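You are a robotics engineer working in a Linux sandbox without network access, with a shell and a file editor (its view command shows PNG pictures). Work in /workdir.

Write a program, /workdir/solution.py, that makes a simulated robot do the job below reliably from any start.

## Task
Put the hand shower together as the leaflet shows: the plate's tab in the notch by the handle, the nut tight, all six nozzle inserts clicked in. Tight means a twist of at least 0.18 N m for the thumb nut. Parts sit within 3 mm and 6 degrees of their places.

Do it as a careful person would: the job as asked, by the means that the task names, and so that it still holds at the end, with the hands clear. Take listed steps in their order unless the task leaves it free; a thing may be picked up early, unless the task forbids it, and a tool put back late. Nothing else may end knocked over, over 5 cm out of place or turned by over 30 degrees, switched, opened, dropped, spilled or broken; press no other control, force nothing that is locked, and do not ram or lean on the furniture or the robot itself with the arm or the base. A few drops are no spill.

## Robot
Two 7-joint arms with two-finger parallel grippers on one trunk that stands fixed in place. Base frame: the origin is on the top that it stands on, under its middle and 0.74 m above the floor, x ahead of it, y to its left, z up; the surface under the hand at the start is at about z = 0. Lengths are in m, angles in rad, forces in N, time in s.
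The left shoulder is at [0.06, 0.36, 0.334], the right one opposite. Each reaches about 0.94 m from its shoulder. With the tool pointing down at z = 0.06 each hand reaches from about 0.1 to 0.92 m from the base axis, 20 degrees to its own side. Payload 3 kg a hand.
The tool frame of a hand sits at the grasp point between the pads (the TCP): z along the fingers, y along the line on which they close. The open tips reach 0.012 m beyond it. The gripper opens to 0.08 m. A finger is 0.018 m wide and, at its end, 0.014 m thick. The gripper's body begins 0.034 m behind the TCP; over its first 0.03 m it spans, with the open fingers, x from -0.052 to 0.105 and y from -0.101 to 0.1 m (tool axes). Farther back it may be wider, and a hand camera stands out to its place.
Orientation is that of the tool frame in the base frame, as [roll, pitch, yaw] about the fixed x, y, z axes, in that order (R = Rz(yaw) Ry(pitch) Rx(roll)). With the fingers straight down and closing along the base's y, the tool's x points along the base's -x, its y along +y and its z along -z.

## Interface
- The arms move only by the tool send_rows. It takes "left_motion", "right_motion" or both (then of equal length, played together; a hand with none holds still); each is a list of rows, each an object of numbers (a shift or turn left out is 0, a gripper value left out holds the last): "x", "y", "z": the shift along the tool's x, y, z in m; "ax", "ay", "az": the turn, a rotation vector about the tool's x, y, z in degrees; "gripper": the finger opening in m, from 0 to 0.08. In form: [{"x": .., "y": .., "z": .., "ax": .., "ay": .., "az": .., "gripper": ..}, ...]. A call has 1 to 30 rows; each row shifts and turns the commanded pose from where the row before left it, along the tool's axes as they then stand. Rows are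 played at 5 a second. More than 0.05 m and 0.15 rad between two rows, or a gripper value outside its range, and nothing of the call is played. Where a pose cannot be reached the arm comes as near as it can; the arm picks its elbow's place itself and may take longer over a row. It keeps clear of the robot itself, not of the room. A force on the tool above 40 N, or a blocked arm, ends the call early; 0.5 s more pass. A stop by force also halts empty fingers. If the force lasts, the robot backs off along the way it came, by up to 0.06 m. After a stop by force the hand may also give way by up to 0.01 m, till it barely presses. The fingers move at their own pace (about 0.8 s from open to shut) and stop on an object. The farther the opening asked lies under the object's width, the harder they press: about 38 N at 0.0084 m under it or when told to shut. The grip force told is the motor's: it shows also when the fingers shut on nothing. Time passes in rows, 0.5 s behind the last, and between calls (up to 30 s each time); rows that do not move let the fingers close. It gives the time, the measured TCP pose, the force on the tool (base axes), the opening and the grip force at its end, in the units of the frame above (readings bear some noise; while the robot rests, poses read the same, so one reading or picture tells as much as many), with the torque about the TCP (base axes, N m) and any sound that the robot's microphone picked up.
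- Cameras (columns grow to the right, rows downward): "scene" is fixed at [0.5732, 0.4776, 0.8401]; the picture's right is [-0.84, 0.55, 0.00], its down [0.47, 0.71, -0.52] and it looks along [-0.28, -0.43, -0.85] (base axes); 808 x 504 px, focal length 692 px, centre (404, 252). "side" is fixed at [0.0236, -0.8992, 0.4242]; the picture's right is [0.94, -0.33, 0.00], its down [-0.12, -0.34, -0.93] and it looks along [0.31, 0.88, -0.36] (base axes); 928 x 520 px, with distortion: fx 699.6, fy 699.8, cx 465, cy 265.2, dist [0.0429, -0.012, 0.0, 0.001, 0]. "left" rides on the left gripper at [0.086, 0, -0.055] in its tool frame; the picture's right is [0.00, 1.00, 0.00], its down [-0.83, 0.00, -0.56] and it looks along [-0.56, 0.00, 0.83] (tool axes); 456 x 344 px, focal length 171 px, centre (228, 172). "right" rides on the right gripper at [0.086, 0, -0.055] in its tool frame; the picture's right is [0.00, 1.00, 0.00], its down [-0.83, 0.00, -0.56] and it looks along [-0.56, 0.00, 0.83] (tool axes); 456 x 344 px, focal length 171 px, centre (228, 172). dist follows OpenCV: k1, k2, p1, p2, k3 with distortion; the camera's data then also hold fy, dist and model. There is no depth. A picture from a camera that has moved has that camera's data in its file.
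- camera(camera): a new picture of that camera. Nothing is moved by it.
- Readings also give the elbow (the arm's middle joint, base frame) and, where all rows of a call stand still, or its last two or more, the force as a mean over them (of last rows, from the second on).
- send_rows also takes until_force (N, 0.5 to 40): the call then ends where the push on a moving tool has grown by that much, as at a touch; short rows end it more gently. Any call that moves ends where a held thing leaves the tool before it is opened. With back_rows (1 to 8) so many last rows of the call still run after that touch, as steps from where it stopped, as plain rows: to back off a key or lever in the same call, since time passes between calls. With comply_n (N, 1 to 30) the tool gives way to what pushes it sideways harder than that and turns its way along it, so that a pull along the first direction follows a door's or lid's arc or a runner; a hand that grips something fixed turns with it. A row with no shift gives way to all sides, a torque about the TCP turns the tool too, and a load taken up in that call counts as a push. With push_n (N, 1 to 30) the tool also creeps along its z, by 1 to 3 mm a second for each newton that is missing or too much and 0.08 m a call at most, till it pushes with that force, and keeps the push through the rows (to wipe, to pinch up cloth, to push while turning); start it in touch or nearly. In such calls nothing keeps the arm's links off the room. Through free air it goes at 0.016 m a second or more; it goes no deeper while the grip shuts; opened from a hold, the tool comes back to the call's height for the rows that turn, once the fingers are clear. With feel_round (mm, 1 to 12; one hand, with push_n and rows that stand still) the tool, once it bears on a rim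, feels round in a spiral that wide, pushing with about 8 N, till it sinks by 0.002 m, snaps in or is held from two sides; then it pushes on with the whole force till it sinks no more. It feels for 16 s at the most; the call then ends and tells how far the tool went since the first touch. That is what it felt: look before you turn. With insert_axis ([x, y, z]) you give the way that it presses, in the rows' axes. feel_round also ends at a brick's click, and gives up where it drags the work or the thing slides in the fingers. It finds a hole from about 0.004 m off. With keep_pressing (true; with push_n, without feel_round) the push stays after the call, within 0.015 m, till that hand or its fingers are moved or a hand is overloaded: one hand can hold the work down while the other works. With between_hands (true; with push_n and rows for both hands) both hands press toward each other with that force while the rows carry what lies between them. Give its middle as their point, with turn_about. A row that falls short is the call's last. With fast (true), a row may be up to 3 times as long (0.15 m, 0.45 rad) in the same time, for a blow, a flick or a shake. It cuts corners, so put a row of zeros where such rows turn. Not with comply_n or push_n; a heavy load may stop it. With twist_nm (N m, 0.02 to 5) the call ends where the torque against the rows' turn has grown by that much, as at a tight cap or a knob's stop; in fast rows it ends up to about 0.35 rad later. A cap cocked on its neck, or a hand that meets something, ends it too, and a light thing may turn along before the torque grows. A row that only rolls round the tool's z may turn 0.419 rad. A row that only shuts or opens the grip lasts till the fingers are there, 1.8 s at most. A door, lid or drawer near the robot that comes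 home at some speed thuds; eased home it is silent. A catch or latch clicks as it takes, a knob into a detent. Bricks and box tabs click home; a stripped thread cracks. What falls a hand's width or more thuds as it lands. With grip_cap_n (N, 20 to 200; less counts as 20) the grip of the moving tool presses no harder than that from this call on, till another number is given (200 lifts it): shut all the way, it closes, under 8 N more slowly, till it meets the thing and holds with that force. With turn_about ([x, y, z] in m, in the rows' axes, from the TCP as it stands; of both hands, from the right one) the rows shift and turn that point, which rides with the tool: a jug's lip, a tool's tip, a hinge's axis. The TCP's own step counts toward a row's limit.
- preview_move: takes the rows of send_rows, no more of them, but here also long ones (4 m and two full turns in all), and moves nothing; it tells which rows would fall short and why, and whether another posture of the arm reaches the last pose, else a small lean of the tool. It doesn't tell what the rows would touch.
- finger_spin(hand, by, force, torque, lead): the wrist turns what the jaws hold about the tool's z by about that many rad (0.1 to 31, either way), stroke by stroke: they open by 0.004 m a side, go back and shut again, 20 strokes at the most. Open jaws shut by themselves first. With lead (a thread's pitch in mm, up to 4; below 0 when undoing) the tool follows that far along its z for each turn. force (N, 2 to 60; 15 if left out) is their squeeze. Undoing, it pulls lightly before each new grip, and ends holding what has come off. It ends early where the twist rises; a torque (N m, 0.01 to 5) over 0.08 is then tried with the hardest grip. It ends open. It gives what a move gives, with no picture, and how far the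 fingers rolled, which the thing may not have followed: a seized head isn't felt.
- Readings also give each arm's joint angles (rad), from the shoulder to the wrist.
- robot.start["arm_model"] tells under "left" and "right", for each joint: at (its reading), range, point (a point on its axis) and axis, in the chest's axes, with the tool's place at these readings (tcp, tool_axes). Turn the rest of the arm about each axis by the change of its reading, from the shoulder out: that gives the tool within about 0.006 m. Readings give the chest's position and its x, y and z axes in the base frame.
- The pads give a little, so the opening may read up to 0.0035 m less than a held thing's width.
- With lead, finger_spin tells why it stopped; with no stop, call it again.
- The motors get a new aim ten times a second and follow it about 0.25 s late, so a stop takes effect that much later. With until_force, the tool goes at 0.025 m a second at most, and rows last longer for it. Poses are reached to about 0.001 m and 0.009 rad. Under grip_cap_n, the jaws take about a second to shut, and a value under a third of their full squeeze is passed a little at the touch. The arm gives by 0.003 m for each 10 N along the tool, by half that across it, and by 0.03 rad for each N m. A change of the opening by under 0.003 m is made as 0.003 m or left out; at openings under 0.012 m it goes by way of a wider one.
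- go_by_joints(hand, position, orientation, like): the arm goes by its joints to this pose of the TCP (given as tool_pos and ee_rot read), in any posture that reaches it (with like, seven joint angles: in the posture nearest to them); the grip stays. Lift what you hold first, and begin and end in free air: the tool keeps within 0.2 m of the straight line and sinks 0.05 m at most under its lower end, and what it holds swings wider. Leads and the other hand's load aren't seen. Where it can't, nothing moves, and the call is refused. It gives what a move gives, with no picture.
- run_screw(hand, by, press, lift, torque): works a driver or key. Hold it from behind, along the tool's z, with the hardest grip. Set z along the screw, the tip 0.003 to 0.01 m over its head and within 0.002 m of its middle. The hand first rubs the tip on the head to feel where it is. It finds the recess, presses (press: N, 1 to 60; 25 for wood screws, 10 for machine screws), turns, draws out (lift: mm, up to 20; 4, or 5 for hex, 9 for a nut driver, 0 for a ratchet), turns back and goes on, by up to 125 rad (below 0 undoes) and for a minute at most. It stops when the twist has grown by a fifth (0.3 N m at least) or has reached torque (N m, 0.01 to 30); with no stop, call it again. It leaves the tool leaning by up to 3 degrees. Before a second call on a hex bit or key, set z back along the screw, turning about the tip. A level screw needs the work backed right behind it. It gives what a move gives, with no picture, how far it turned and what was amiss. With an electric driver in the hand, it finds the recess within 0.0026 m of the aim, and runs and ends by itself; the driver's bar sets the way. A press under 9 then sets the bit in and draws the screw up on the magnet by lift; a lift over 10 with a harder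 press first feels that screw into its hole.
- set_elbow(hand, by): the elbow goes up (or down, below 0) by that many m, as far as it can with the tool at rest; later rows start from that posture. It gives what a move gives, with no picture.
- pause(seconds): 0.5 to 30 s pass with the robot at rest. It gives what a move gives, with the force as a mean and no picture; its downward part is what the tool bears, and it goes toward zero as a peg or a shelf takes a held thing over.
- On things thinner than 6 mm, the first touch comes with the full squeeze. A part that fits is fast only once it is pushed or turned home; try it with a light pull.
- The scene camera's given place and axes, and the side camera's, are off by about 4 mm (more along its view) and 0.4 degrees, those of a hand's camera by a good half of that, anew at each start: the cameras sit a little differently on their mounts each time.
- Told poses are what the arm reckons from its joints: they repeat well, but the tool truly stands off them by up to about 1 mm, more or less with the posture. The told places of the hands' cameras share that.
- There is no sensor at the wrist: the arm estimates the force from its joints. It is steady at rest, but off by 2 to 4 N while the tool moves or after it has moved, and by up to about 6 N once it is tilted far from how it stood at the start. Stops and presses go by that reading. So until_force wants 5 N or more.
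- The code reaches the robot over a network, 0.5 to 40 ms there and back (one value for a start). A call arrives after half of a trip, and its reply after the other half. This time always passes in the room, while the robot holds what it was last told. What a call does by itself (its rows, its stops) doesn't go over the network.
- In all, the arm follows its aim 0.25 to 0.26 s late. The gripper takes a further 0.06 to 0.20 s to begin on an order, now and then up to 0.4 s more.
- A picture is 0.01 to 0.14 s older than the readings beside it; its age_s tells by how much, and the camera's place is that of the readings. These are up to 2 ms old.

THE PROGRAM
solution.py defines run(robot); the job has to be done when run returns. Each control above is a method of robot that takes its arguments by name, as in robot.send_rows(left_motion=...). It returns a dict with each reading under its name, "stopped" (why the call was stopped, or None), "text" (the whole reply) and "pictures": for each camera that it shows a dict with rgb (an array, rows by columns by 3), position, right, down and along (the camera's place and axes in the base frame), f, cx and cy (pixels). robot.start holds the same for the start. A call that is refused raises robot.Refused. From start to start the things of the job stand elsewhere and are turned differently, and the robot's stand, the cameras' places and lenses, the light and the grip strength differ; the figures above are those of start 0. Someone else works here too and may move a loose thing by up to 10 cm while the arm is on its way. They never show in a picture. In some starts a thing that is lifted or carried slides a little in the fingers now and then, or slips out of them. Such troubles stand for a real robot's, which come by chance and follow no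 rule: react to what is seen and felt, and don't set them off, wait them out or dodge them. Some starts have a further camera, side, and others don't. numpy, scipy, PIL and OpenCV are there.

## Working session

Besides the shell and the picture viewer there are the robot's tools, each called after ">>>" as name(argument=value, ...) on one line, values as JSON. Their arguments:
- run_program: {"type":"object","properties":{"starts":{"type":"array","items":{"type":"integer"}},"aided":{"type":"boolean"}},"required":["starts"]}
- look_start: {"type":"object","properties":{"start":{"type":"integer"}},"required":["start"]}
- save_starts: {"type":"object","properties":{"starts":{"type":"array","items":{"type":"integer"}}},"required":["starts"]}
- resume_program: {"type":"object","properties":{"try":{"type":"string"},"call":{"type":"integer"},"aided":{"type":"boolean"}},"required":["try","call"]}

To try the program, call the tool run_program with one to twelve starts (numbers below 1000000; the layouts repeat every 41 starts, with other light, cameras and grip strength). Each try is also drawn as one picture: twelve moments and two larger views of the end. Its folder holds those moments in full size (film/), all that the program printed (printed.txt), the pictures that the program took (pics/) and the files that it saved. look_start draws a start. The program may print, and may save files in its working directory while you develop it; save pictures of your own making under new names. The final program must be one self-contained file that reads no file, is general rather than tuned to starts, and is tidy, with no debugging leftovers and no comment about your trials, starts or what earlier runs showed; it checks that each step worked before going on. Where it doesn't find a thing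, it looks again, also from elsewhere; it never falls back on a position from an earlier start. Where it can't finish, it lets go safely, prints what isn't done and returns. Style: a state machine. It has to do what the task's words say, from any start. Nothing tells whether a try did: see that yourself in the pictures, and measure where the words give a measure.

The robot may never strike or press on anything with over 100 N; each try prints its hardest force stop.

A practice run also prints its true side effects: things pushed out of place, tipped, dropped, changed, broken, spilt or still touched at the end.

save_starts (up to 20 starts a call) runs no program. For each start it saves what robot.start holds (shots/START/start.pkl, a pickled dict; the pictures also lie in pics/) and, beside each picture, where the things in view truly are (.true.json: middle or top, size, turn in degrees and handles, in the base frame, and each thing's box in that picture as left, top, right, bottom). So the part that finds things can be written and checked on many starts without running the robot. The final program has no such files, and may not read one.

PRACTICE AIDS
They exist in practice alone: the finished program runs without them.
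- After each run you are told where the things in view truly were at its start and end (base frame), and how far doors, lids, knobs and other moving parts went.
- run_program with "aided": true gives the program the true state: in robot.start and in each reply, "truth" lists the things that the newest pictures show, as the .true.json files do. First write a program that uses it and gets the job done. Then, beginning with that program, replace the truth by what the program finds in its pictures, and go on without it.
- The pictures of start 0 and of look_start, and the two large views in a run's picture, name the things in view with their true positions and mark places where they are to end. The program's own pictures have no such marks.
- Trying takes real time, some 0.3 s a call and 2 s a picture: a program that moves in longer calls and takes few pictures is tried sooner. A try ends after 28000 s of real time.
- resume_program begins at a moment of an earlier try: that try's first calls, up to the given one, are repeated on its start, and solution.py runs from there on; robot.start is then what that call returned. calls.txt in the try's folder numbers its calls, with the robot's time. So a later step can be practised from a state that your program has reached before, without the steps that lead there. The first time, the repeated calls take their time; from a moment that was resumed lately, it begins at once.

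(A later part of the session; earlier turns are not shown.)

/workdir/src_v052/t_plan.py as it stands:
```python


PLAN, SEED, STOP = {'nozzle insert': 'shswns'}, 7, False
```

```bash
cd /workdir; cat src/d_job.py
```

```text
# ----------------------------------------------------------------------------------------- job

HEADINGS = np.radians(np.arange(0, 360, 15))
LEANS = np.radians([0, 10, 18, 25, 30])
TURNING_LEANS = np.radians([-25, 52])       # the farthest that the hand can lean either way on the table
WORK_SPOT = np.array([0.30, 0.11, 0.0])     # both arms reach the head and its handle here
MEETING = np.array([0.33, 0.0, 0.19])       # where a part passes from hand to hand
PARKING = {'left': np.array([0.40, 0.39, 0.33]), 'right': np.array([0.36, -0.60, 0.33])}
SURVEY_SPOTS = {'left': [(0.33, 0.28), (0.27, 0.1), (0.27, -0.07), (0.27, -0.24)],
                'right': [(0.33, 0.2), (0.29, 0.03), (0.28, -0.14), (0.33, -0.31), (0.3, -0.5)]}
TAB_PLAY = np.radians(1.7)
NUT_PITCH, NUT_TURNS = 0.00125, 5.6
NUT_TORQUE = 0.3
INSERT_PROUD = 0.0065       # an insert that stands higher over its seat is not in its hole

# How the load sits in the hand: its foot in the tool frame, its yaw from the heading, the hand's lean.
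Hold = namedtuple('Hold', 'point yaw lean')


def grasp_pose(part, point, heading, lean=0.0):
    """The tool pose that holds a part standing at point; with no part, the fingertips end just over point."""
    hold, depth = (part.hold, 0.016) if part else (0.013, 0.004)
    tips = 0.012 * (np.cos(lean) - 1) + 0.009 * abs(np.sin(lean))
    return point + (hold + tips) * UP - depth * np.sin(lean) * ray(heading), pointing_down(heading, lean)


def grasp_route(part, point):
    """For a heading and a lean: the pose to look from, one just short of the grasp, and the grasp."""
    def route(choice):
        heading, lean = choice
        grasp = grasp_pose(part, point, heading, lean)
        return [(clear_of(grasp), pointing_down(heading, 0.5 * lean)), backed(grasp, 0.03), grasp]
    return route


def stray_routes(part, lie, to_turn, tries):
    """Routes to a dropped part, with their choices, the best first: across its level diameter, deep
    between the pads and in their middle. Every third try begins with the other directions."""
    yaws = [lie.yaw] if np.sin(lie.tilt) > 0.25 else HEADINGS
    ways = [[(yaw + k * np.pi, to_turn * TURNING_LEANS[k]) for yaw in yaws for k in (0, 1)],
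            list(product(HEADINGS, [0.0])), list(product(HEADINGS, [-0.4, 0.5]))]
    shifts = 0, 0.006, 0.009 + 0.3 * part.width / 2
    for choices, shift, depth in product(ways[tries % 3 == 0:], shifts, (0.009, 0.004, 0.001)):
        foot = at_height(lie.middle, max(lie.middle[2] - depth, lie.floor, 0))
        yield lambda choice: grasp_route(None, foot + shift * ray(choice[0]))(choice), choices


def plate_routes(lie):
    """Routes to the boss of a dropped plate, with their choices: along its axis, else across its level diameter."""
    level = lie.yaw + np.radians([0, 20, -20, 180, 160, 200])
    for share, headings in ((1, HEADINGS), (0.5, level), (0, level), (-0.7, level)):
        def route(heading):
            axes = turn(2, lie.yaw) @ turn(1, share * lie.tilt) @ pointing_down(heading - lie.yaw)
            grasp = backed((lie.middle, axes), 0.006)
            return [(backed(grasp, 0.07)[0], pointing_down(heading)), backed(grasp, 0.03), grasp]
        yield route, headings


def view_pose(point, heading, height, slant):
    """The upright tool pose at this height whose camera sees point at this slant from straight down."""
    axes, camera_height = pointing_down(heading), height - CAMERA[2]
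    camera = at_height(point, camera_height) + slant * (camera_height - point[2]) * ray(heading)
    return camera - axes @ CAMERA, axes


class Job:
    """The state machine. A state is a method that returns the next state. If it raises a Setback
    instead, the hand draws back and the state is entered again."""

    MOST_SETBACKS = 15      # for one part

    def __init__(self, robot):
        readings = dict(robot.start)
        self.left, self.right = Arm(robot, 'left', readings), Arm(robot, 'right', readings)
        self.arm = self.right       # the arm at work
        self.to_fit = [DISC, ROTOR, PLATE, RING, NUT] + [INSERT] * 6
        self.empty_holes = list(range(6))
        self.places = {part: [] for part in self.to_fit}    # where loose parts were last seen
        self.strays = []            # points near which a dropped part may lie
        self.lost_at = WORK_SPOT    # where the hand was when it had the part no more
        self.head = None            # the axis of the body's head, and its handle's direction
        self.leaflet = None
        self.board = None           # in which the inserts stand
        self.in_hand = None         # the load's place in the tool frame
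        self.nut_turns = 0.0
        self.secured = False        # whether the present nut is tight, or the insert has clicked
        self.tries = 0              # to grasp a stray, or to fit the load
        self.setbacks = 0
        self.random = np.random.default_rng(0)

    def run(self):
        state = self.start
        while state:
            try:
                state = state()
            except Setback as setback:
                self.set_back(f'{state.__name__}: {setback}')
                self.attempt(self.arm.draw_back)
            if state and self.setbacks > self.MOST_SETBACKS:
                state = self.give_up

    def set_back(self, reason):
        print(reason)
        self.setbacks += 1

    @property
    def part(self):
        return self.to_fit[0]

    # -- states

    def start(self):
        for arm in (self.left, self.right):
            point, axes = arm.pose
            height = max(point[2], 0.32)
            arm.move((at_height(point, height), axes), 0.005)
            arm.move((np.array([min(point[0], 0.36), point[1], height]), axes), 0.005)
        self.hand_work_to(self.left)
        return self.survey_table

    def survey_table(self):
        views = self.survey([DISC, ROTOR, PLATE, RING])
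        self.leaflet = find_leaflet(views) or self.leaflet
        self.head = next(iter(scan(views, BODY_SHAPE)), self.head)
        if not (self.head and self.leaflet):
            raise Setback('the shower body or the leaflet is not in sight')
        return self.calibrate_left

    def calibrate_left(self):
        if not self.search(PLATE):
            return self.survey_table
        self.places[PLATE] = [self.calibrate(PLATE.shape, self.places[PLATE].pop())]
        return self.pick

    def pick(self):
        part = self.part
        if part is NUT and not self.places[NUT]:
            return self.fetch_nut
        if part is NUT and not self.right.gripping:
            return self.hold_handle
        self.hand_work_to(self.right if part is INSERT else self.left)
        if not self.search(part):
            return self.fetch_stray
        grasps = self.upright_grasps()
        if not grasps:
            return self.fetch_nut if part is NUT else self.lift_out
        return self.take(grasps, then=self.put_in_hole if part is INSERT else self.put_on_stud)

    def lift_out(self):
        """Take a part that has to go elsewhere first, with the hand and the lean that reach it."""
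        part = self.part
        if not self.search(part):
            return self.fetch_stray
        for arm in (self.arm, self.other_arm):
            self.hand_work_to(arm).open(part.width + 0.02)
            self.prepare(leave_out=part)
            for lean in np.roll(LEANS, -self.setbacks):
                grasps = self.ranked(grasp_route(part, self.places[part][0].point), product(HEADINGS, (lean, -lean)))
                if grasps:
                    return self.take(grasps, then=self.set_down)
        raise OutOfReach(f'the {part.name} is out of reach')

    def fetch_stray(self):
        """Take up a dropped part and bring it to a free spot. If it lies on its side or head there,
        it is taken with the hand leaning one way, to be set down leaning the other."""
        part = self.part
        usual, other = (self.right, self.left) if part in (NUT, INSERT) else (self.left, self.right)
        self.hand_work_to(usual if self.setbacks % 9 < 7 else other).open(part.width + 0.008)
        views, lie = self.find_stray()
        if not lie:
            return self.check
        place = Place(at_height(lie.middle, 0), lie.yaw)
        if lie.tilt < 0.2 and lie.floor < 0.004 and part is INSERT:
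            self.prepare()
            route = grasp_route(part, place.point)
            grasps = self.ranked(route, product(HEADINGS, [0.0]))
            if grasps:
                self.grasp(route(self.enter(route, options=grasps)), place)
                return self.put_in_hole
        elif lie.tilt < 0.2 and lie.floor < 0.004:
            self.places[part] = scan(views, part.shape)
            if self.places[part]:
                return self.pick
        to_turn = part is not PLATE and apart(lie.middle, self.free_spot()) < 0.05
        self.grasp(self.go_over_stray(lie, to_turn), place, within=0.01)
        self.set_back(f'the {part.name} lay tilted by {np.degrees(lie.tilt):.0f} degrees')
        turned = to_turn and abs(self.in_hand.lean) > 0.1
        self.in_hand = self.in_hand._replace(lean=turned * (TURNING_LEANS.sum() - self.in_hand.lean))
        return self.set_down_stray

    def turn_over(self):
        """Pass a part that is upside down to the other hand, which takes it from the opposite side."""
        part, (foot, _, lean) = self.part, self.in_hand
        giver, taker = (self.left, self.right) if self.left.load else (self.right, self.left)
        if not giver.load:
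            self.hand_work_to(self.other_arm)
            return self.check
        heading = bearing(taker.planner.shoulder - giver.planner.shoulder)

        def offer(roll):
            axes = pointing_down(heading, np.pi / 2) @ turn(2, roll) @ turn(1, lean)
            return MEETING - axes @ foot, axes

        def grip(roll):
            axes = pointing_down(heading + np.pi, np.pi / 2) @ turn(2, roll)
            return MEETING + (part.hold - part.height) * ray(heading), axes

        self.arm = taker
        taker.draw_back()
        taker.open(part.width + 0.02)
        self.prepare()
        roll = self.enter(lambda roll: [backed(grip(roll), 0.1)], np.radians([45, -45]))
        self.arm = giver
        self.prepare()
        self.enter(lambda roll: [offer(roll)], [roll])
        taker.move(backed(grip(roll), 0.03))
        taken = not taker.feel(grip(roll)) and taker.shut(part.width)
        (giver if taken else taker).open(part.width + 0.02)
        self.attempt(lambda: taker.move(backed(grip(roll), 0.1), 0.005))
        if not taken:
            raise Setback(f'the {taker.hand} hand does not get the {part.name}')
        taker.load, self.in_hand = part, Hold(np.array([0, 0, part.hold]), 0.0, 0.0)
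        self.attempt(self.park)
        self.arm = taker
        self.set_back(f'the {part.name} lay upside down')
        return self.set_down

    def set_down(self):
        if not self.arm.load:
            return self.check
        place = self.lay_down()
        self.setbacks += 1
        if self.part is INSERT:
            return self.fetch_stray
        self.places[self.part].insert(0, place)
        return self.pick

    def set_down_stray(self):
        """Lay a stray down pointing along the table, where the hand has room to lean over it."""
        if not self.arm.load:
            return self.check
        self.lay_down(np.radians([75, 90, 105, 255, 270, 285]) - self.in_hand.yaw)
        return self.fetch_stray

    def put_on_stud(self):
        arm, part = self.arm, self.part
        if not arm.load:
            return self.check
        self.tries += 1
        if self.tries > 2:
            return self.set_down
        seat = self.line_up()
        if part is NUT:
            seat, self.nut_turns = raised(seat, NUT_TURNS * NUT_PITCH), 0.0
        self.lower_to(seat, 0.0025 if part is NUT else 0.009)
        if part is NUT:
            return self.screw_down
        arm.let_go()
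        return self.check

    def check(self):
        """Look whether the present part sits where it belongs."""
        part, notch, self.lost_at, self.tries = self.part, self.head.yaw, self.arm.pose[0], 0
        view = self.attempt(lambda: self.find_head(self.head_shape(with_part=True)))
        marks, enough = part.fitted or part.shape.marks[:1], 0.65 if part is INSERT else 0.8
        if not view or view.match(marks, self.seat_point(), self.head.yaw, 0.9).min() < enough:
            self.set_back(f'the {part.name} is not in its place')
            self.strays = []
            return self.fetch_stray
        if part is PLATE and abs(wrap(self.head.yaw - notch)) > TAB_PLAY:
            self.set_back("the plate's tab has missed the notch")
            self.places[PLATE], self.head = [Place(self.seat_point(), self.head.yaw)], Place(self.head.point, notch)
            return self.pick
        if part in (NUT, INSERT) and not self.secured:
            return self.grip_again if part is NUT else self.press_home
        print(f'{part.name} fitted')
        self.to_fit.pop(0)
        self.setbacks, self.secured = 0, False
        if part is INSERT:
            self.empty_holes.pop(0)
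        return self.finish if not self.to_fit else self.slide_body if part is RING else self.pick

    def slide_body(self):
        """Draw the body by its ring to where both arms reach it; the handle trails behind."""
        arm = self.hand_work_to(self.left)
        self.find_head()
        onward = np.clip(self.head.point[1] + 0.08 - WORK_SPOT[1], 0, 0.16)     # a second slide goes farther
        spot = WORK_SPOT + onward * np.array([0.5, 1, 0])

        def route(heading):
            grip, end = (grasp_pose(RING, at_height(point, RING.seat), heading) for point in (self.head.point, spot))
            return [view_pose(self.head.point, heading, 0.14, 0.2), raised(grip, 0.025), grip, end, raised(end, 0.04)]

        arm.open(RING.width + 0.02)
        self.prepare(leave_out='head')
        heading = self.enter(route, HEADINGS)
        self.see_head()
        _, above, grip, end, _ = route(heading)
        arm.move(above, 0.001)
        if arm.feel(grip) or not arm.shut(RING.width):
            raise Setback('no grip on the spray ring')
        arm.play(arm.rows_to([end], 0.008))
        self.head = Place(at_height(arm.pose[0], 0), self.head.yaw)
        arm.let_go()
        return self.calibrate_right

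    def calibrate_right(self):
        self.hand_work_to(self.right)
        self.find_head()
        self.head = self.calibrate(self.head_shape(), self.head)
        return self.pick

    def fetch_nut(self):
        """The right hand brings the nut to where the left can take it."""
        self.hand_work_to(self.right)
        self.survey([NUT, INSERT])
        return self.lift_out

    def hold_handle(self):
        arm = self.hand_work_to(self.right)
        self.find_head()
        point, along = self.head

        def route(choice):
            side, lean = choice
            axes = pointing_down(along + side * np.pi, lean if side else -lean)
< truncated lines 329-504 >
...ther.q[None])
        arm.planner.obstacles, arm.planner.other_arm = obstacles, (centres[0], radii)
        arm.planner.opening, arm.planner.load_radius = arm.width, arm.load.radius if arm.load else 0

    def ranked(self, route, choices):
        """(cost, choice, first posture) for the choices whose route the arm can follow."""
        choices = list(choices)
        found = self.arm.planner.rank([route(choice) for choice in choices], self.arm.q)
        return [(cost, choices[k], q) for k, (cost, q) in found.items()]

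    def enter(self, route, choices=None, options=None):
        """Travel to the start of the easiest route; after setbacks, others get their turn."""
        options = options or self.ranked(route, choices)
        chance = self.random.uniform(0, 0.3 * min(self.setbacks, 5), len(options))
        for k in np.argsort([option[0] for option in options] + chance)[:4]:
            _, choice, q = options[k]
            first, *rest = route(choice)
            try:
                self.arm.travel(first, q)
            except OutOfReach:
                continue
            if not rest or self.arm.reaches(rest):
                return choice
        raise OutOfReach(f'the {self.arm.hand} arm finds no way there')

    def enter_first(self, routes):
        """Travel to the start of the first of these routes that has a choice in reach; gives its poses."""
        for route, choices in routes:
            with suppress(OutOfReach):
                return route(self.enter(route, choices))
        raise OutOfReach(f'the {self.arm.hand} arm finds no way there')

    def park(self):
        """Take the hand aside, and turn the arm's shoulder away from where the other arm works."""
        self.prepare(also=[Post(self.arm.planner.shoulder * (3, 0.72, 1), 0.045, 0.28, 0.39)])
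        self.enter(lambda heading: [(PARKING[self.arm.hand], pointing_down(heading))], HEADINGS)

    def upright_grasps(self):
        """The ways to take the part from straight above. The plate has to end with its tab at the handle."""
        part, place = self.part, self.places[self.part][0]
        self.arm.open(part.width + 0.02)
        self.prepare(leave_out=part)
        grasps = self.ranked(grasp_route(part, place.point), [(heading, 0.0) for heading in HEADINGS])
        if part is not PLATE or not grasps:
            return grasps
        self.prepare(leave_out='head')
        turned = [heading + self.head.yaw - place.yaw for _, (heading, _), _ in grasps]
        onward = self.arm.planner.rank([self.fit_route()(heading) for heading in turned], self.arm.q)
        return [(grasps[k][0] + cost, *grasps[k][1:]) for k, (cost, _) in onward.items()]

    def fit_route(self):
        """For a heading: the pose to look at the head from, and the way down to the part's seat."""
        def route(heading):
            seat = grasp_pose(self.part, self.seat_point(), heading)
            look = view_pose(self.head.point, heading, *((0.18, 0.1) if self.part is PLATE else (0.15, 0.15)))
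            poses = [look, raised(seat, 0.065 - self.part.seat), seat]
            if self.part is NUT:
                poses += [(seat[0], pointing_down(heading + swing)) for swing in (0.5, -0.6, -1.8, -3.0)]
            return poses
        return route

    def fit_headings(self):
        """The plate's tab has to meet the notch; by an insert, the fingers have room only along the rim."""
        if self.part is PLATE:
            return [self.head.yaw - self.in_hand.yaw]
        if self.part is INSERT:
            return self.head.yaw + HOLE_ANGLES[self.empty_holes[0]] + np.array([0, np.pi])
        return HEADINGS

    def take(self, grasps, then):
        """Grasp the present part after a close look at it, and lift it; gives the state to go on with."""
        arm, part, expected = self.arm, self.part, self.places[self.part][0]
        self.prepare(leave_out=part)
        choice = self.enter(grasp_route(part, expected.point), options=grasps)
        view = arm.look()
        place = sight(view, part.shape, expected, 0.025)
        if not place:
            self.places[part].pop(0)
            raise Setback(f'the {part.name} is no longer there')
        self.places[part][0] = place
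        if apart(place.point, expected.point) > 0.012:
            raise Setback(f'the {part.name} has moved')
        self.grasp(grasp_route(part, place.point)(choice), place)
        self.places[part].pop(0)
        upside_down = part is NUT and view.pit(place.point + part.height * UP) > 0.08
        return self.turn_over if upside_down else then

    def go_over_stray(self, lie, to_turn):
        """Travel to the best route to a dropped part for which one of the arms has room; gives that route."""
        part, self.tries = self.part, self.tries + 1
        for arm in (self.arm, self.other_arm):
            self.hand_work_to(arm).open(part.width + (0.02 if part is PLATE else 0.008))
            self.prepare(leave_out='head', also=self.head_solids())
            routes = plate_routes(lie) if part is PLATE else stray_routes(part, lie, to_turn, self.tries)
            with suppress(OutOfReach):
                return self.enter_first(routes)
        raise OutOfReach(f'there is no room for the fingers by the {part.name}')

    def grasp(self, route, place, within=0.0025):
        arm, part, (_, near, grasp) = self.arm, self.part, route
        heading, lean = heading_and_lean(grasp[1])
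        arm.move(near, 0.0006)
        arm.feel(grasp)
        point, axes = arm.pose
        if gap(arm.pose, grasp)[0] > within:
            raise Setback(f'the fingers do not get round the {part.name}')
        if not arm.shut(part.width):
            raise Setback(f'no grip on the {part.name}: the fingers are {arm.width:.3f} apart')
        arm.load, arm.clicked, self.tries = part, False, 0
        self.in_hand = Hold((place.point - point) @ axes * (1, 0, 1), place.yaw - heading, lean)
        self.attempt(arm.lift)
        self.attempt(arm.draw_back)     # in case the part has slipped out on the way up

    def free_spot(self):
        """A spot on the table that is easy to reach, with room all round."""
        self.prepare()
        near = WORK_SPOT + ((0.06, -0.24, 0) if self.part is INSERT else (0.08, 0.08, 0))
        spots = grid(near, 0.16, 0.02)
        room = np.min([obstacle.distance(spots + 0.005 * UP) for obstacle in self.arm.planner.obstacles], axis=0)
        return spots[np.argmax(np.minimum(room, self.part.radius + 0.06) - 0.1 * np.linalg.norm(spots - near, axis=1))]

    def lay_down(self, *best_headings):
        """Put the load on the free spot; gives its place there."""
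        arm, spot = self.arm, self.free_spot()
        ways = product(self.in_hand.lean * np.array([1, 0.7, 0]), (*best_headings, HEADINGS))
        down = self.enter_first((grasp_route(None, spot), product(headings, [lean])) for lean, headings in ways)[-1]
        arm.move(raised(down, 0.028))
        arm.feel(raised(down, 0.001), 6, step=0.002)
        self.strays = [spot]
        arm.let_go()
        return Place(spot, heading_and_lean(down[1])[0] + self.in_hand.yaw)

    def line_up(self):
        """Bring the load just over its seat after a look at the head; gives the tool's pose at the seat."""
        arm, part = self.arm, self.part
        self.prepare(leave_out='head')
        heading = self.enter(self.fit_route(), self.fit_headings())
        yaw_before = self.head.yaw
        self.see_head()
        axes = pointing_down(heading + self.head.yaw - yaw_before)
        seat = self.seat_point() - axes @ self.in_hand.point, axes
        arm.move(raised(seat, 0.072 - part.seat))
        arm.move(raised(seat, part.entry + 0.009 - part.seat), 0.0003)
        return seat

    def lower_to(self, seat, within):
        """Lower the load to its seat; where it catches on the way, feel round for the opening."""
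        arm = self.arm
        for attempt in range(3):
            if attempt < 2:
                arm.feel(raised(seat, -0.003), 8)
            else:
                arm.play([{}] * 3, push_n=8, feel_round=3)
            if arm.clicked or arm.pose[0][2] < seat[0][2] + within:
                return
        raise Setback(f'the {self.part.name} does not go down')

    # -- looking

    def head_shape(self, with_part=False):
        """How the head looks now, or once the present part is in its place."""
        if PLATE in self.to_fit[with_part:]:
            return BODY_SHAPE
        if self.part is PLATE:
            return plate_shape(0.04, self.empty_holes, HANDLE, STUD)
        return plate_shape(0.04, self.empty_holes[with_part and self.part is INSERT:], HANDLE)

    def seat_point(self):
        point = at_height(self.head.point, self.part.seat)
        if self.part is INSERT:
            return point + HOLE_CIRCLE * ray(self.head.yaw + HOLE_ANGLES[self.empty_holes[0]])
        return point

    def look_at(self, point, height, slant, headings=HEADINGS):
        self.prepare()
        self.enter(lambda heading: [view_pose(point, heading, height, slant)], headings)
        return self.arm.look()

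    def looks_at(self, point, height, slant, heading_sets, most):
        """Views of a point, one for each set of headings that is in reach."""
        views = []
        for headings in heading_sets:
            if len(views) < most:
                with suppress(OutOfReach):
                    views.append(self.look_at(point, height, slant, headings))
        return views

    def looks_round(self, point, height):
        """Views of a point from two to four sides; close to the arm's base, from higher and farther out."""
        outward = ray(bearing(point - self.arm.planner.shoulder))
        for out in (0, 0.04, 0.08):
            views = self.looks_at(point + out * outward, height + out, 0.55, HEADINGS.reshape(4, -1)[:, :4], most=4)
            if len(views) > 1:
                return views
        return []

    def survey(self, parts=(), spots=None):
        """Look over this arm's side of the table; after setbacks, from other places and directions."""
        views, spread = [], min(self.setbacks, 3)
        for spot in spots or SURVEY_SPOTS[self.arm.hand]:
            spot = at_height(spot[:2] + spread * self.random.uniform(-0.025, 0.025, 2), 0)
            across = np.pi / 2 + spread * self.random.uniform(-0.3, 0.3) + np.array([0, np.pi, 0.4, np.pi - 0.4])
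            views += self.looks_at(spot, 0.22, 0.1 if self.arm.load is PLATE else 0.4, [across, HEADINGS], most=1)
        for part in parts:
            self.places[part] = scan(views, part.shape, INSERT_FOOT * (part is INSERT), self.to_fit.count(part),
                                     keep_off=self.body_solids())
        if len(self.places[INSERT]) >= 5:
            self.board = find_board(self.places[INSERT])
        return views

    def search(self, part):
        """Whether the part's place is known, after a new survey if need be."""
        if not self.places[part]:
            self.survey([part])
        if not self.places[part]:
            self.set_back(f'the {part.name} is not in sight')
        return bool(self.places[part])

    def find_stray(self):
        """Views of the dropped part from all round, and how it lies: on the table, the board or the head."""
        part, found = self.part, []
        bases = [Post(arm.planner.shoulder, 0.12, 0, 0.1) for arm in (self.left, self.right)]
        known = self.room_solids() + bases + self.known_inserts()
        if not self.strays:
            places = scan(self.survey(), blob(part), most=3, keep_off=known + self.body_solids())
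            points = [place.point for place in places if apart(place.point, self.head.point) > 0.06]
            self.strays = sorted(points + [self.head.point], key=lambda point: apart(point, self.lost_at))
        while self.strays and not any(lie.score > 0.8 for _, lie in found):
            near, reach = self.strays.pop(0), 0.03
            on_head = apart(near, self.head.point) <= 0.06
            if on_head:
                view = self.attempt(self.find_head)
                near, reach = self.head.point, 0.075
                if part is PLATE and view and view.match(DISC.shape.marks[:1], at_height(near, DISC.seat)) > 0.8:
                    known.append(Post(near, 0.04, 0, 1))    # the disc shows, so the plate is not over it
            views = self.looks_round(near, 0.045 + reach + part.radius)
            solids = self.head_solids() + self.loose_solids()
            if views:
                found.append((views, how_it_lies(views, part, near, reach, solids, keep_off=known)))
            if views and on_head and part is NUT:
                off_plate = [Post(near, 0.026, 0, 1), Post(near, 1, -1, 0.04)]
                lie = how_it_lies(views, NUT_ON_PLATE, near, 0.06, solids, keep_off=off_plate)
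                found += [(views, lie)] * int(lie.score > 0.78)
        views, lie = max(found, key=lambda fit: fit[1].score, default=([], None))
        self.strays = [at_height(lie.middle, 0)] if lie and lie.score > 0.8 else []
        return views, lie if lie and lie.score > 0.68 else None

    def see_head(self):
        """Measure the head from where the hand is; if it has moved, plans for its old place are void."""
        head = sight(self.arm.look(), self.head_shape(), self.head, 0.015)
        if not head:
            self.find_head()
            raise Setback('the shower head has moved')
        self.head = head

    def find_head(self, *other_shapes):
        """Look at the head from close by, after a search if it is not where it was; gives the view."""
        shapes = [*other_shapes, self.head_shape()]
        nearby = [self.head.point + (0, y, 0) for y in (-0.09, 0, 0.09)]
        for spots in (None, nearby, SURVEY_SPOTS[self.arm.hand]):
            views = self.survey(spots=spots) if spots else []
            guess = next((place for shape in shapes for place in scan(views, shape)), self.head)
            view = self.look_at(guess.point, *((0.18, 0.1) if self.arm.load is PLATE else (0.14, 0.2)))
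            for shape in shapes:
                head = sight(view, shape, guess, 0.015)
                if head:
                    self.head = head
                    return view
        raise Setback('the shower head is not in sight')

    def calibrate(self, shape, place):
        """Find how the camera sits on the hand from views all round the face plate; gives its place."""
        arm, views = self.arm, []
        for heading, height in ((np.pi, 0.25), (1.0, 0.12), (np.pi, 0.1), (-1.0, 0.12)):
            views.append(self.look_at(place.point, height, 0.25, heading + np.array([0, -0.3, 0.3, -0.6, 0.6])))
            seen = sight(views[-1], shape, place, 0.02)
            if not seen:
                raise Setback('the face plate is no longer there')
            arm.mount, place = fit_mount(views, shape, [place] * (len(views) - 1) + [seen])
        return place


def run(robot):
    Job(robot).run()
```

```bash
cd /workdir; sed -n 325,510p src/d_job.py
```

```text
        def route(choice):
            side, lean = choice
            axes = pointing_down(along + side * np.pi, lean if side else -lean)
            grip = at_height(point + 0.165 * ray(along), 0.022), axes
            return [(clear_of(grip), axes), backed(grip, 0.04), grip]

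        arm.open(0.055)
        self.prepare(leave_out='head', also=[Post(point, 0.125, 0.085, 0.4)])
        grips = self.ranked(route, [(side, lean) for side in (0, 1) for lean in (0.45, 0.52, 0.6, 0.9, 1.0)])
        if not grips:
            self.set_back('the handle is out of reach')
            return self.slide_body
        self.prepare(leave_out='head')
        _, near, grip = route(self.enter(route, options=grips))
        arm.move(near)
        if arm.feel(grip) or not arm.shut(HANDLE_WIDTH):
            raise Setback('no grip on the handle')
        self.arm = self.left
        return self.pick if self.places[NUT] else self.grip_again

    def screw_down(self):
        """Turn the nut stroke by stroke in a light grip, till it bears the twist of a firm one."""
        arm = self.arm
        if not arm.is_down:
            return self.put_on_stud
        arm.load, start = None, arm.pose
        while self.nut_turns < 2 * NUT_TURNS:
            if not arm.shut(NUT.width, 20):
                raise Setback('the thumb nut is not between the fingers')
            sink = NUT_PITCH / 15 if arm.pose[0][2] > NUT.seat + NUT.hold + 0.001 else 0
            resisted = arm.play([{'az': 24, 'z': sink}] * 6, twist_nm=0.2)['stopped']
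            self.roll_back(start)
            if resisted or self.nut_turns > NUT_TURNS + 0.4:
                if all(self.bears_twist(start, rows) for rows in (25, 8, 8)):
                    if self.nut_turns < NUT_TURNS - 1.2:
                        raise Setback('the thumb nut jams')
                    self.secured = True
                    arm.let_go()
                    return self.check
        self.nut_turns = NUT_TURNS
        raise Setback('the thumb nut does not get tight')

    def put_in_hole(self):
        arm = self.arm
        if not arm.load:
            return self.check
        self.tries += 1
        if self.tries > 2:
            return self.set_down
        seat = self.line_up()
        self.lower_to(seat, INSERT_PROUD)
        arm.press(22)
        arm.let_go()
        self.secured = arm.clicked
        return self.check

    def press_home(self):
        """Press with shut fingers on an insert that is in its hole, but has not clicked."""
        arm = self.arm
        arm.open(0.004)
        self.prepare(leave_out='head')
        heading = self.enter(self.fit_route(), self.fit_headings())
        self.see_head()
        top = self.seat_point() + (INSERT.height + 0.012) * UP, pointing_down(heading)
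        arm.move(raised(top, 0.015), 0.0006)
        arm.feel(raised(top, -0.002), 8)
        if arm.pose[0][2] < top[0][2] + INSERT_PROUD:
            arm.press(24)
        arm.draw_back()
        if not arm.clicked:
            self.set_back('the insert does not click')
            self.strays = [self.head.point]
            return self.fetch_stray
        self.secured = True
        return self.check

    def grip_again(self):
        """Take hold of a nut that is on the stud, but not yet tight."""
        arm = self.arm
        if arm is self.right or not self.right.gripping:
            return self.hold_handle
        arm.open(NUT.width + 0.009)
        self.prepare(leave_out='head')
        heading = self.enter(self.fit_route(), self.fit_headings())
        self.see_head()
        grip = raised(grasp_pose(NUT, self.seat_point(), heading), 0.004)
        arm.move(raised(grip, 0.03), 0.0006)
        if arm.feel(grip) or not arm.shut(NUT.width):
            raise Setback('no grip on the thumb nut')
        return self.screw_down

    def finish(self):
        self.park()
        print('The hand shower is put together.')

    def give_up(self):
        if self.arm.load:
            self.attempt(self.lay_down)
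        if self.arm.load:
            self.attempt(lambda: self.arm.feel((at_height(self.arm.pose[0], 0.016), self.arm.pose[1]), 6))
        for self.arm in (self.arm, self.other_arm):
            self.attempt(self.arm.let_go)
            self.attempt(self.park)
        print('Not done:', ', '.join(part.name for part in self.to_fit) or 'parking the arms')

    # -- moving

    @property
    def other_arm(self):
        return self.right if self.arm is self.left else self.left

    @staticmethod
    def attempt(action):
        try:
            return action()
        except Setback as setback:
            print(setback)

    def hand_work_to(self, arm):
        if arm is not self.arm:
            self.park()
            self.arm = arm
        arm.draw_back()
        return arm

    def roll_back(self, start):
        """Open from the nut and roll back to the start of the stroke, which is counted."""
        angle = gap(start, self.arm.pose)[1]
        self.arm.open(NUT.width + 0.009, then=[{'az': -np.degrees(angle) / 7}] * 7)
        self.nut_turns += angle / (2 * np.pi)

    def bears_twist(self, start, rows):
        """Whether the nut, firmly gripped and slowly turned, stops the hand within so many rows."""
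        stopped = self.arm.shut(NUT.width, 30) and self.arm.play([{'az': 2}] * rows, twist_nm=NUT_TORQUE)['stopped']
        self.roll_back(start)
        return stopped

    def body_solids(self):
        if not self.head:
            return []
        point, yaw = self.head
        return [Post(point, 0.056, 0, 0.035 if PLATE in self.to_fit else 0.05), Post(point, 0.017, 0, 0.06),
                Box(at_height(point + 0.13 * ray(yaw), 0.016), (0.075, 0.014, 0.016), turn(2, yaw))]

    def filled_holes(self):
        point, yaw = self.head
        return [point + HOLE_CIRCLE * ray(yaw + angle) for angle in HOLE_ANGLES[:6 - len(self.empty_holes)]]

    def known_inserts(self):
        """Columns round the inserts that are fitted or wait their turn."""
        points = self.filled_holes() + [place.point for place in self.places[INSERT]]
        return [Post(point, 0.013, -1, 1) for point in points]

    def head_solids(self):
        """The body in more detail, with the parts that are fitted to it, all a little smaller than they are."""
        point = self.head.point
        fitted = [(part, point) for part in (DISC, ROTOR, PLATE, RING, NUT) if part not in self.to_fit]
        fitted += [(INSERT, hole) for hole in self.filled_holes()]
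        solids = [Post(point, 0.005, 0, 0.056), Post(point, 0.05, 0, 0.012), Post(point, 0.056, 0, 0.035, 0.0505)]
        solids += [post for part, axis in fitted for post in posts(part, at_height(axis, part.seat))]
        handle = self.body_solids()[-1]
        return [post._replace(radius=post.radius - 0.002, top=post.top - 0.001) for post in solids] + [handle]

    def loose_solids(self, leave_out=None):
        """The parts that wait their turn, and the inserts' board."""
        solids = [post for part, places in self.places.items() if part is not leave_out
                  for place in places for post in posts(part, place.point)]
        return solids + [self.board] if self.board and leave_out is not INSERT else solids

    def room_solids(self):
        return FIXTURES + [leaflet_box(self.leaflet)] + self.other_arm.planner.base

    def prepare(self, leave_out=None, also=()):
        """Tell the planner of the arm at work what is in the way now."""
        arm, other = self.arm, self.other_arm
        obstacles = self.room_solids() + self.loose_solids(leave_out) + list(also)
        if leave_out != 'head':
            obstacles += self.body_solids()
        centres, radii = other.planner.balls(other.q[None])
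        arm.planner.obstacles, arm.planner.other_arm = obstacles, (centres[0], radii)
        arm.planner.opening, arm.planner.load_radius = arm.width, arm.load.radius if arm.load else 0

    def ranked(self, route, choices):
        """(cost, choice, first posture) for the choices whose route the arm can follow."""
        choices = list(choices)
```

```bash
cd /workdir; cat src/c_arm.py; cat src/t_stress.py src/t_plan.py
```

```text
# ---------------------------------------------------------------------------------------- arms


def clear_of(pose):
    """The point in free air from which the tool comes down to this pose."""
    point = backed(pose, min(0.075, (0.09 - pose[0][2]) / -pose[1][2, 2]))[0]
    return at_height(point, max(point[2], 0.083))


class Arm:
    """One arm with its gripper and camera. Both arms share the newest readings."""

    def __init__(self, robot, hand, readings):
        self.robot, self.hand, self.readings = robot, hand, readings
        self.planner = Planner(hand, robot.start['arm_model'][hand])
        self.mount = np.zeros(6)    # how the camera sits off its told place
        self.gripping = False       # whether the fingers were last told to shut
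        self.load = None            # the part between the fingers
        self.entry_lean = 0.0       # how the hand leant before it came down to its work
        self.clicked = False        # whether the last sound was a catch snapping in

    @property
    def pose(self):
        axes = Rotation.from_euler('xyz', self.readings[f'{self.hand}_ee_rot']).as_matrix()
        return np.array(self.readings[f'{self.hand}_tool_pos']), axes

    @property
    def q(self):
        return np.array(self.readings[f'{self.hand}_joint angles']) * JOINT_SIGNS[self.hand]

    @property
    def width(self):
        return self.readings[f'{self.hand}_width']

    @property
    def is_down(self):
        return self.pose[0][2] < 0.08

    def call(self, control, **arguments):
        """Use a control of the robot, and notice if the load has left the fingers meanwhile."""
        try:
            reply = getattr(self.robot, control)(**arguments)
        except self.robot.Refused as refusal:
            raise OutOfReach(str(refusal)) from refusal
        self.readings.update(reply)
        for sound in re.findall('snap|pop', ' '.join(re.findall('heard:.*', reply['text']))):
            self.clicked = sound == 'snap'
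        load = self.load
        if load and (self.width < load.width - 0.006 or 'left the tool' in (reply['stopped'] or '')):
            self.open(load.width + 0.01)    # or they would shut on whatever is between them now
            raise Setback(f'the {load.name} left the fingers')
        return reply

    def play(self, rows, **options):
        for first in range(0, len(rows), 30):
            reply = self.call('send_rows', **{f'{self.hand}_motion': rows[first:first + 30]}, **options)
            if reply['stopped']:
                break
        return reply

    def rows_to(self, poses, step=0.03):
        rows, here = [], self.pose
        for pose in poses:
            start, (distance, angle) = here, gap(here, pose)
            count = int(max(distance / step, angle / 0.12)) + 1
            for k in range(count):
                there = between(start, pose, (k + 1) / count)
                shift = (there[0] - here[0]) @ here[1]
                swing = Rotation.from_matrix(here[1].T @ there[1]).as_rotvec(degrees=True)
                rows.append(dict(zip(('x', 'y', 'z', 'ax', 'ay', 'az'), map(float, [*shift, *swing]))))
                here = there
        return rows

    def reaches(self, poses):
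        """Whether the robot itself finds these straight moves in reach."""
        reply = self.robot.preview_move(**{f'{self.hand}_motion': self.rows_to(poses, 0.05)[:30]})
        return 'every row is in reach' in reply['text']

    def move(self, pose, within=0.002, by_way_of=()):
        """Go straight through free air, and correct what is left of the way."""
        for way in ([*by_way_of, pose], [pose], [pose]):
            reply = self.play(self.rows_to(way))
            if reply['stopped']:
                raise Setback(reply['stopped'])
            distance, angle = gap(self.pose, pose)
            if distance < within and angle < 0.02:
                return
        if distance > 0.003 or angle > 0.04:
            raise OutOfReach(f'the {self.hand} arm fell short')

    def feel(self, pose, force=10, step=0.004):
        """Go straight and slowly till the tool is there or meets something; true if it met."""
        return bool(self.play(self.rows_to([pose], step), until_force=force)['stopped'])

    def press(self, force):
        """Push on along the tool, slowly, till the push has grown by this much."""
        self.play([{'z': 0.001}] * 18, until_force=force)

    def travel(self, pose, q):
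        """Go to a pose in posture q along a path that is clear of the room."""
        way = self.planner.path(self.q, q)
        stops = [posture for a, b in zip(way, way[1:])
                 for posture in np.linspace(a, b, 2 + int(np.abs(b - a).max() / 1.2))[1:]]
        halvings = 0
        while stops:
            point, axes = pose if len(stops) == 1 else self.planner.tool_pose(stops[0])
            try:
                reply = self.call('go_by_joints', hand=self.hand, position=point.tolist(),
                                  orientation=Rotation.from_matrix(axes).as_euler('xyz').tolist(),
                                  like=(stops[0] * JOINT_SIGNS[self.hand]).tolist())
            except OutOfReach:
                halvings += 1
                if halvings > 6:
                    raise
                stops.insert(0, (self.q + stops[0]) / 2)
                continue
            if reply['stopped']:
                raise Setback(reply['stopped'])
            stops.pop(0)
        self.entry_lean = heading_and_lean(pose[1])[1]

    def draw_back(self):
        """Bring the hand into free air. It keeps its load, but nothing else that it grips."""
        if self.gripping and not self.load:
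            self.open(self.width + 0.01)
        if self.is_down:
            clear = clear_of(self.pose), pointing_down(heading_and_lean(self.pose[1])[0], self.entry_lean)
            self.move(clear, 0.005, by_way_of=[backed(self.pose, 0.4 * gap(self.pose, clear)[0])])

    def lift(self):
        """Bring the load into free air, slowly at first so that it doesn't tilt against its holder."""
        self.play(self.rows_to([backed(self.pose, 0.012)], 0.002))
        self.draw_back()

    def let_go(self):
        self.load = None
        self.draw_back()

    def open(self, opening, then=()):
        """Open the fingers, and go on with these rows."""
        needed = then or self.gripping or abs(self.width - opening) > 0.002
        self.gripping, self.load = False, None
        if needed:
            self.play([{'gripper': min(opening, 0.08)}, *then])

    def shut(self, width, force=40):
        """Grip a thing of this width; true if the fingers have stopped on it."""
        self.gripping = True
        self.play([{'gripper': 0.0}], grip_cap_n=force)
        return abs(self.width - width) < 0.003

    def look(self):
        picture = self.robot.camera(camera=self.hand)['pictures'][self.hand]
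        return View(picture, self.mount, self.load)


def tamper(job):
    rng = np.random.default_rng(int(abs(job.left.pose[0][0]) * 1e4) + SEED)
    todo = {p: list(k) for p, k in PLAN.items()}
    for name in ('put_on_stud', 'put_in_hole'):
        def state(real=getattr(job, name)):
            arm, part = job.arm, job.part
            fresh = job.setbacks == 0 or todo.get(part.name) and part is not INSERT
            if arm.load and todo.get(part.name) and fresh:
                kind = todo[part.name].pop(0)
                job.setbacks = 0
                here = arm.pose[0]
                if kind == 'f':
                    return job.turn_over
                if kind == 'h':      # on or by the head
                    spot = job.head.point + (rng.uniform(0.02, 0.085) + 0.04 * (part is PLATE)) * ray(rng.uniform(-3.14, 3.14))
                elif kind == 's':    # just over the stud
                    spot = job.seat_point() + rng.uniform(0.003 if part is INSERT else 0.008, 0.03) * ray(rng.uniform(-3.14, 3.14))
                elif kind == 'n':    # near where it was taken
                    spot = here + rng.uniform(0, 0.07) * ray(rng.uniform(-3.14, 3.14))
                else:                # on the way
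                    spot = here + rng.uniform(0.2, 0.8) * (job.head.point - here) + rng.uniform(0, 0.05) * ray(rng.uniform(-3.14, 3.14))
                spot = at_height(spot, 0.093 if kind == 's' else rng.uniform(0.095, 0.15))
                job.prepare()
                try:
                    job.enter(lambda h: [(spot, pointing_down(h))], HEADINGS)
                except OutOfReach:
                    pass
                log(f'#### drop {kind} of {part.name} at {arm.pose[0].round(3)} head {job.head.point.round(3)}')
                arm.load = None
                step = rng.normal(0, 0.006, 2) * (kind not in 'hs')
                arm.play([{'gripper': part.width + 0.012, 'x': step[0], 'y': step[1]}] + [{'x': step[0], 'y': step[1]}] * 2 + [{}] * 2)
            elif not any(todo.values()) and arm.load and STOP:
                return None
            return real()
        state.__name__ = name
        setattr(job, name, state)


def run(robot):
    global JOB
    install(robot)
    JOB = Job(robot)
    tamper(JOB)
    JOB.run()


PLAN, SEED, STOP = {'nozzle insert': 'wwnwhw'}, 11, False
```

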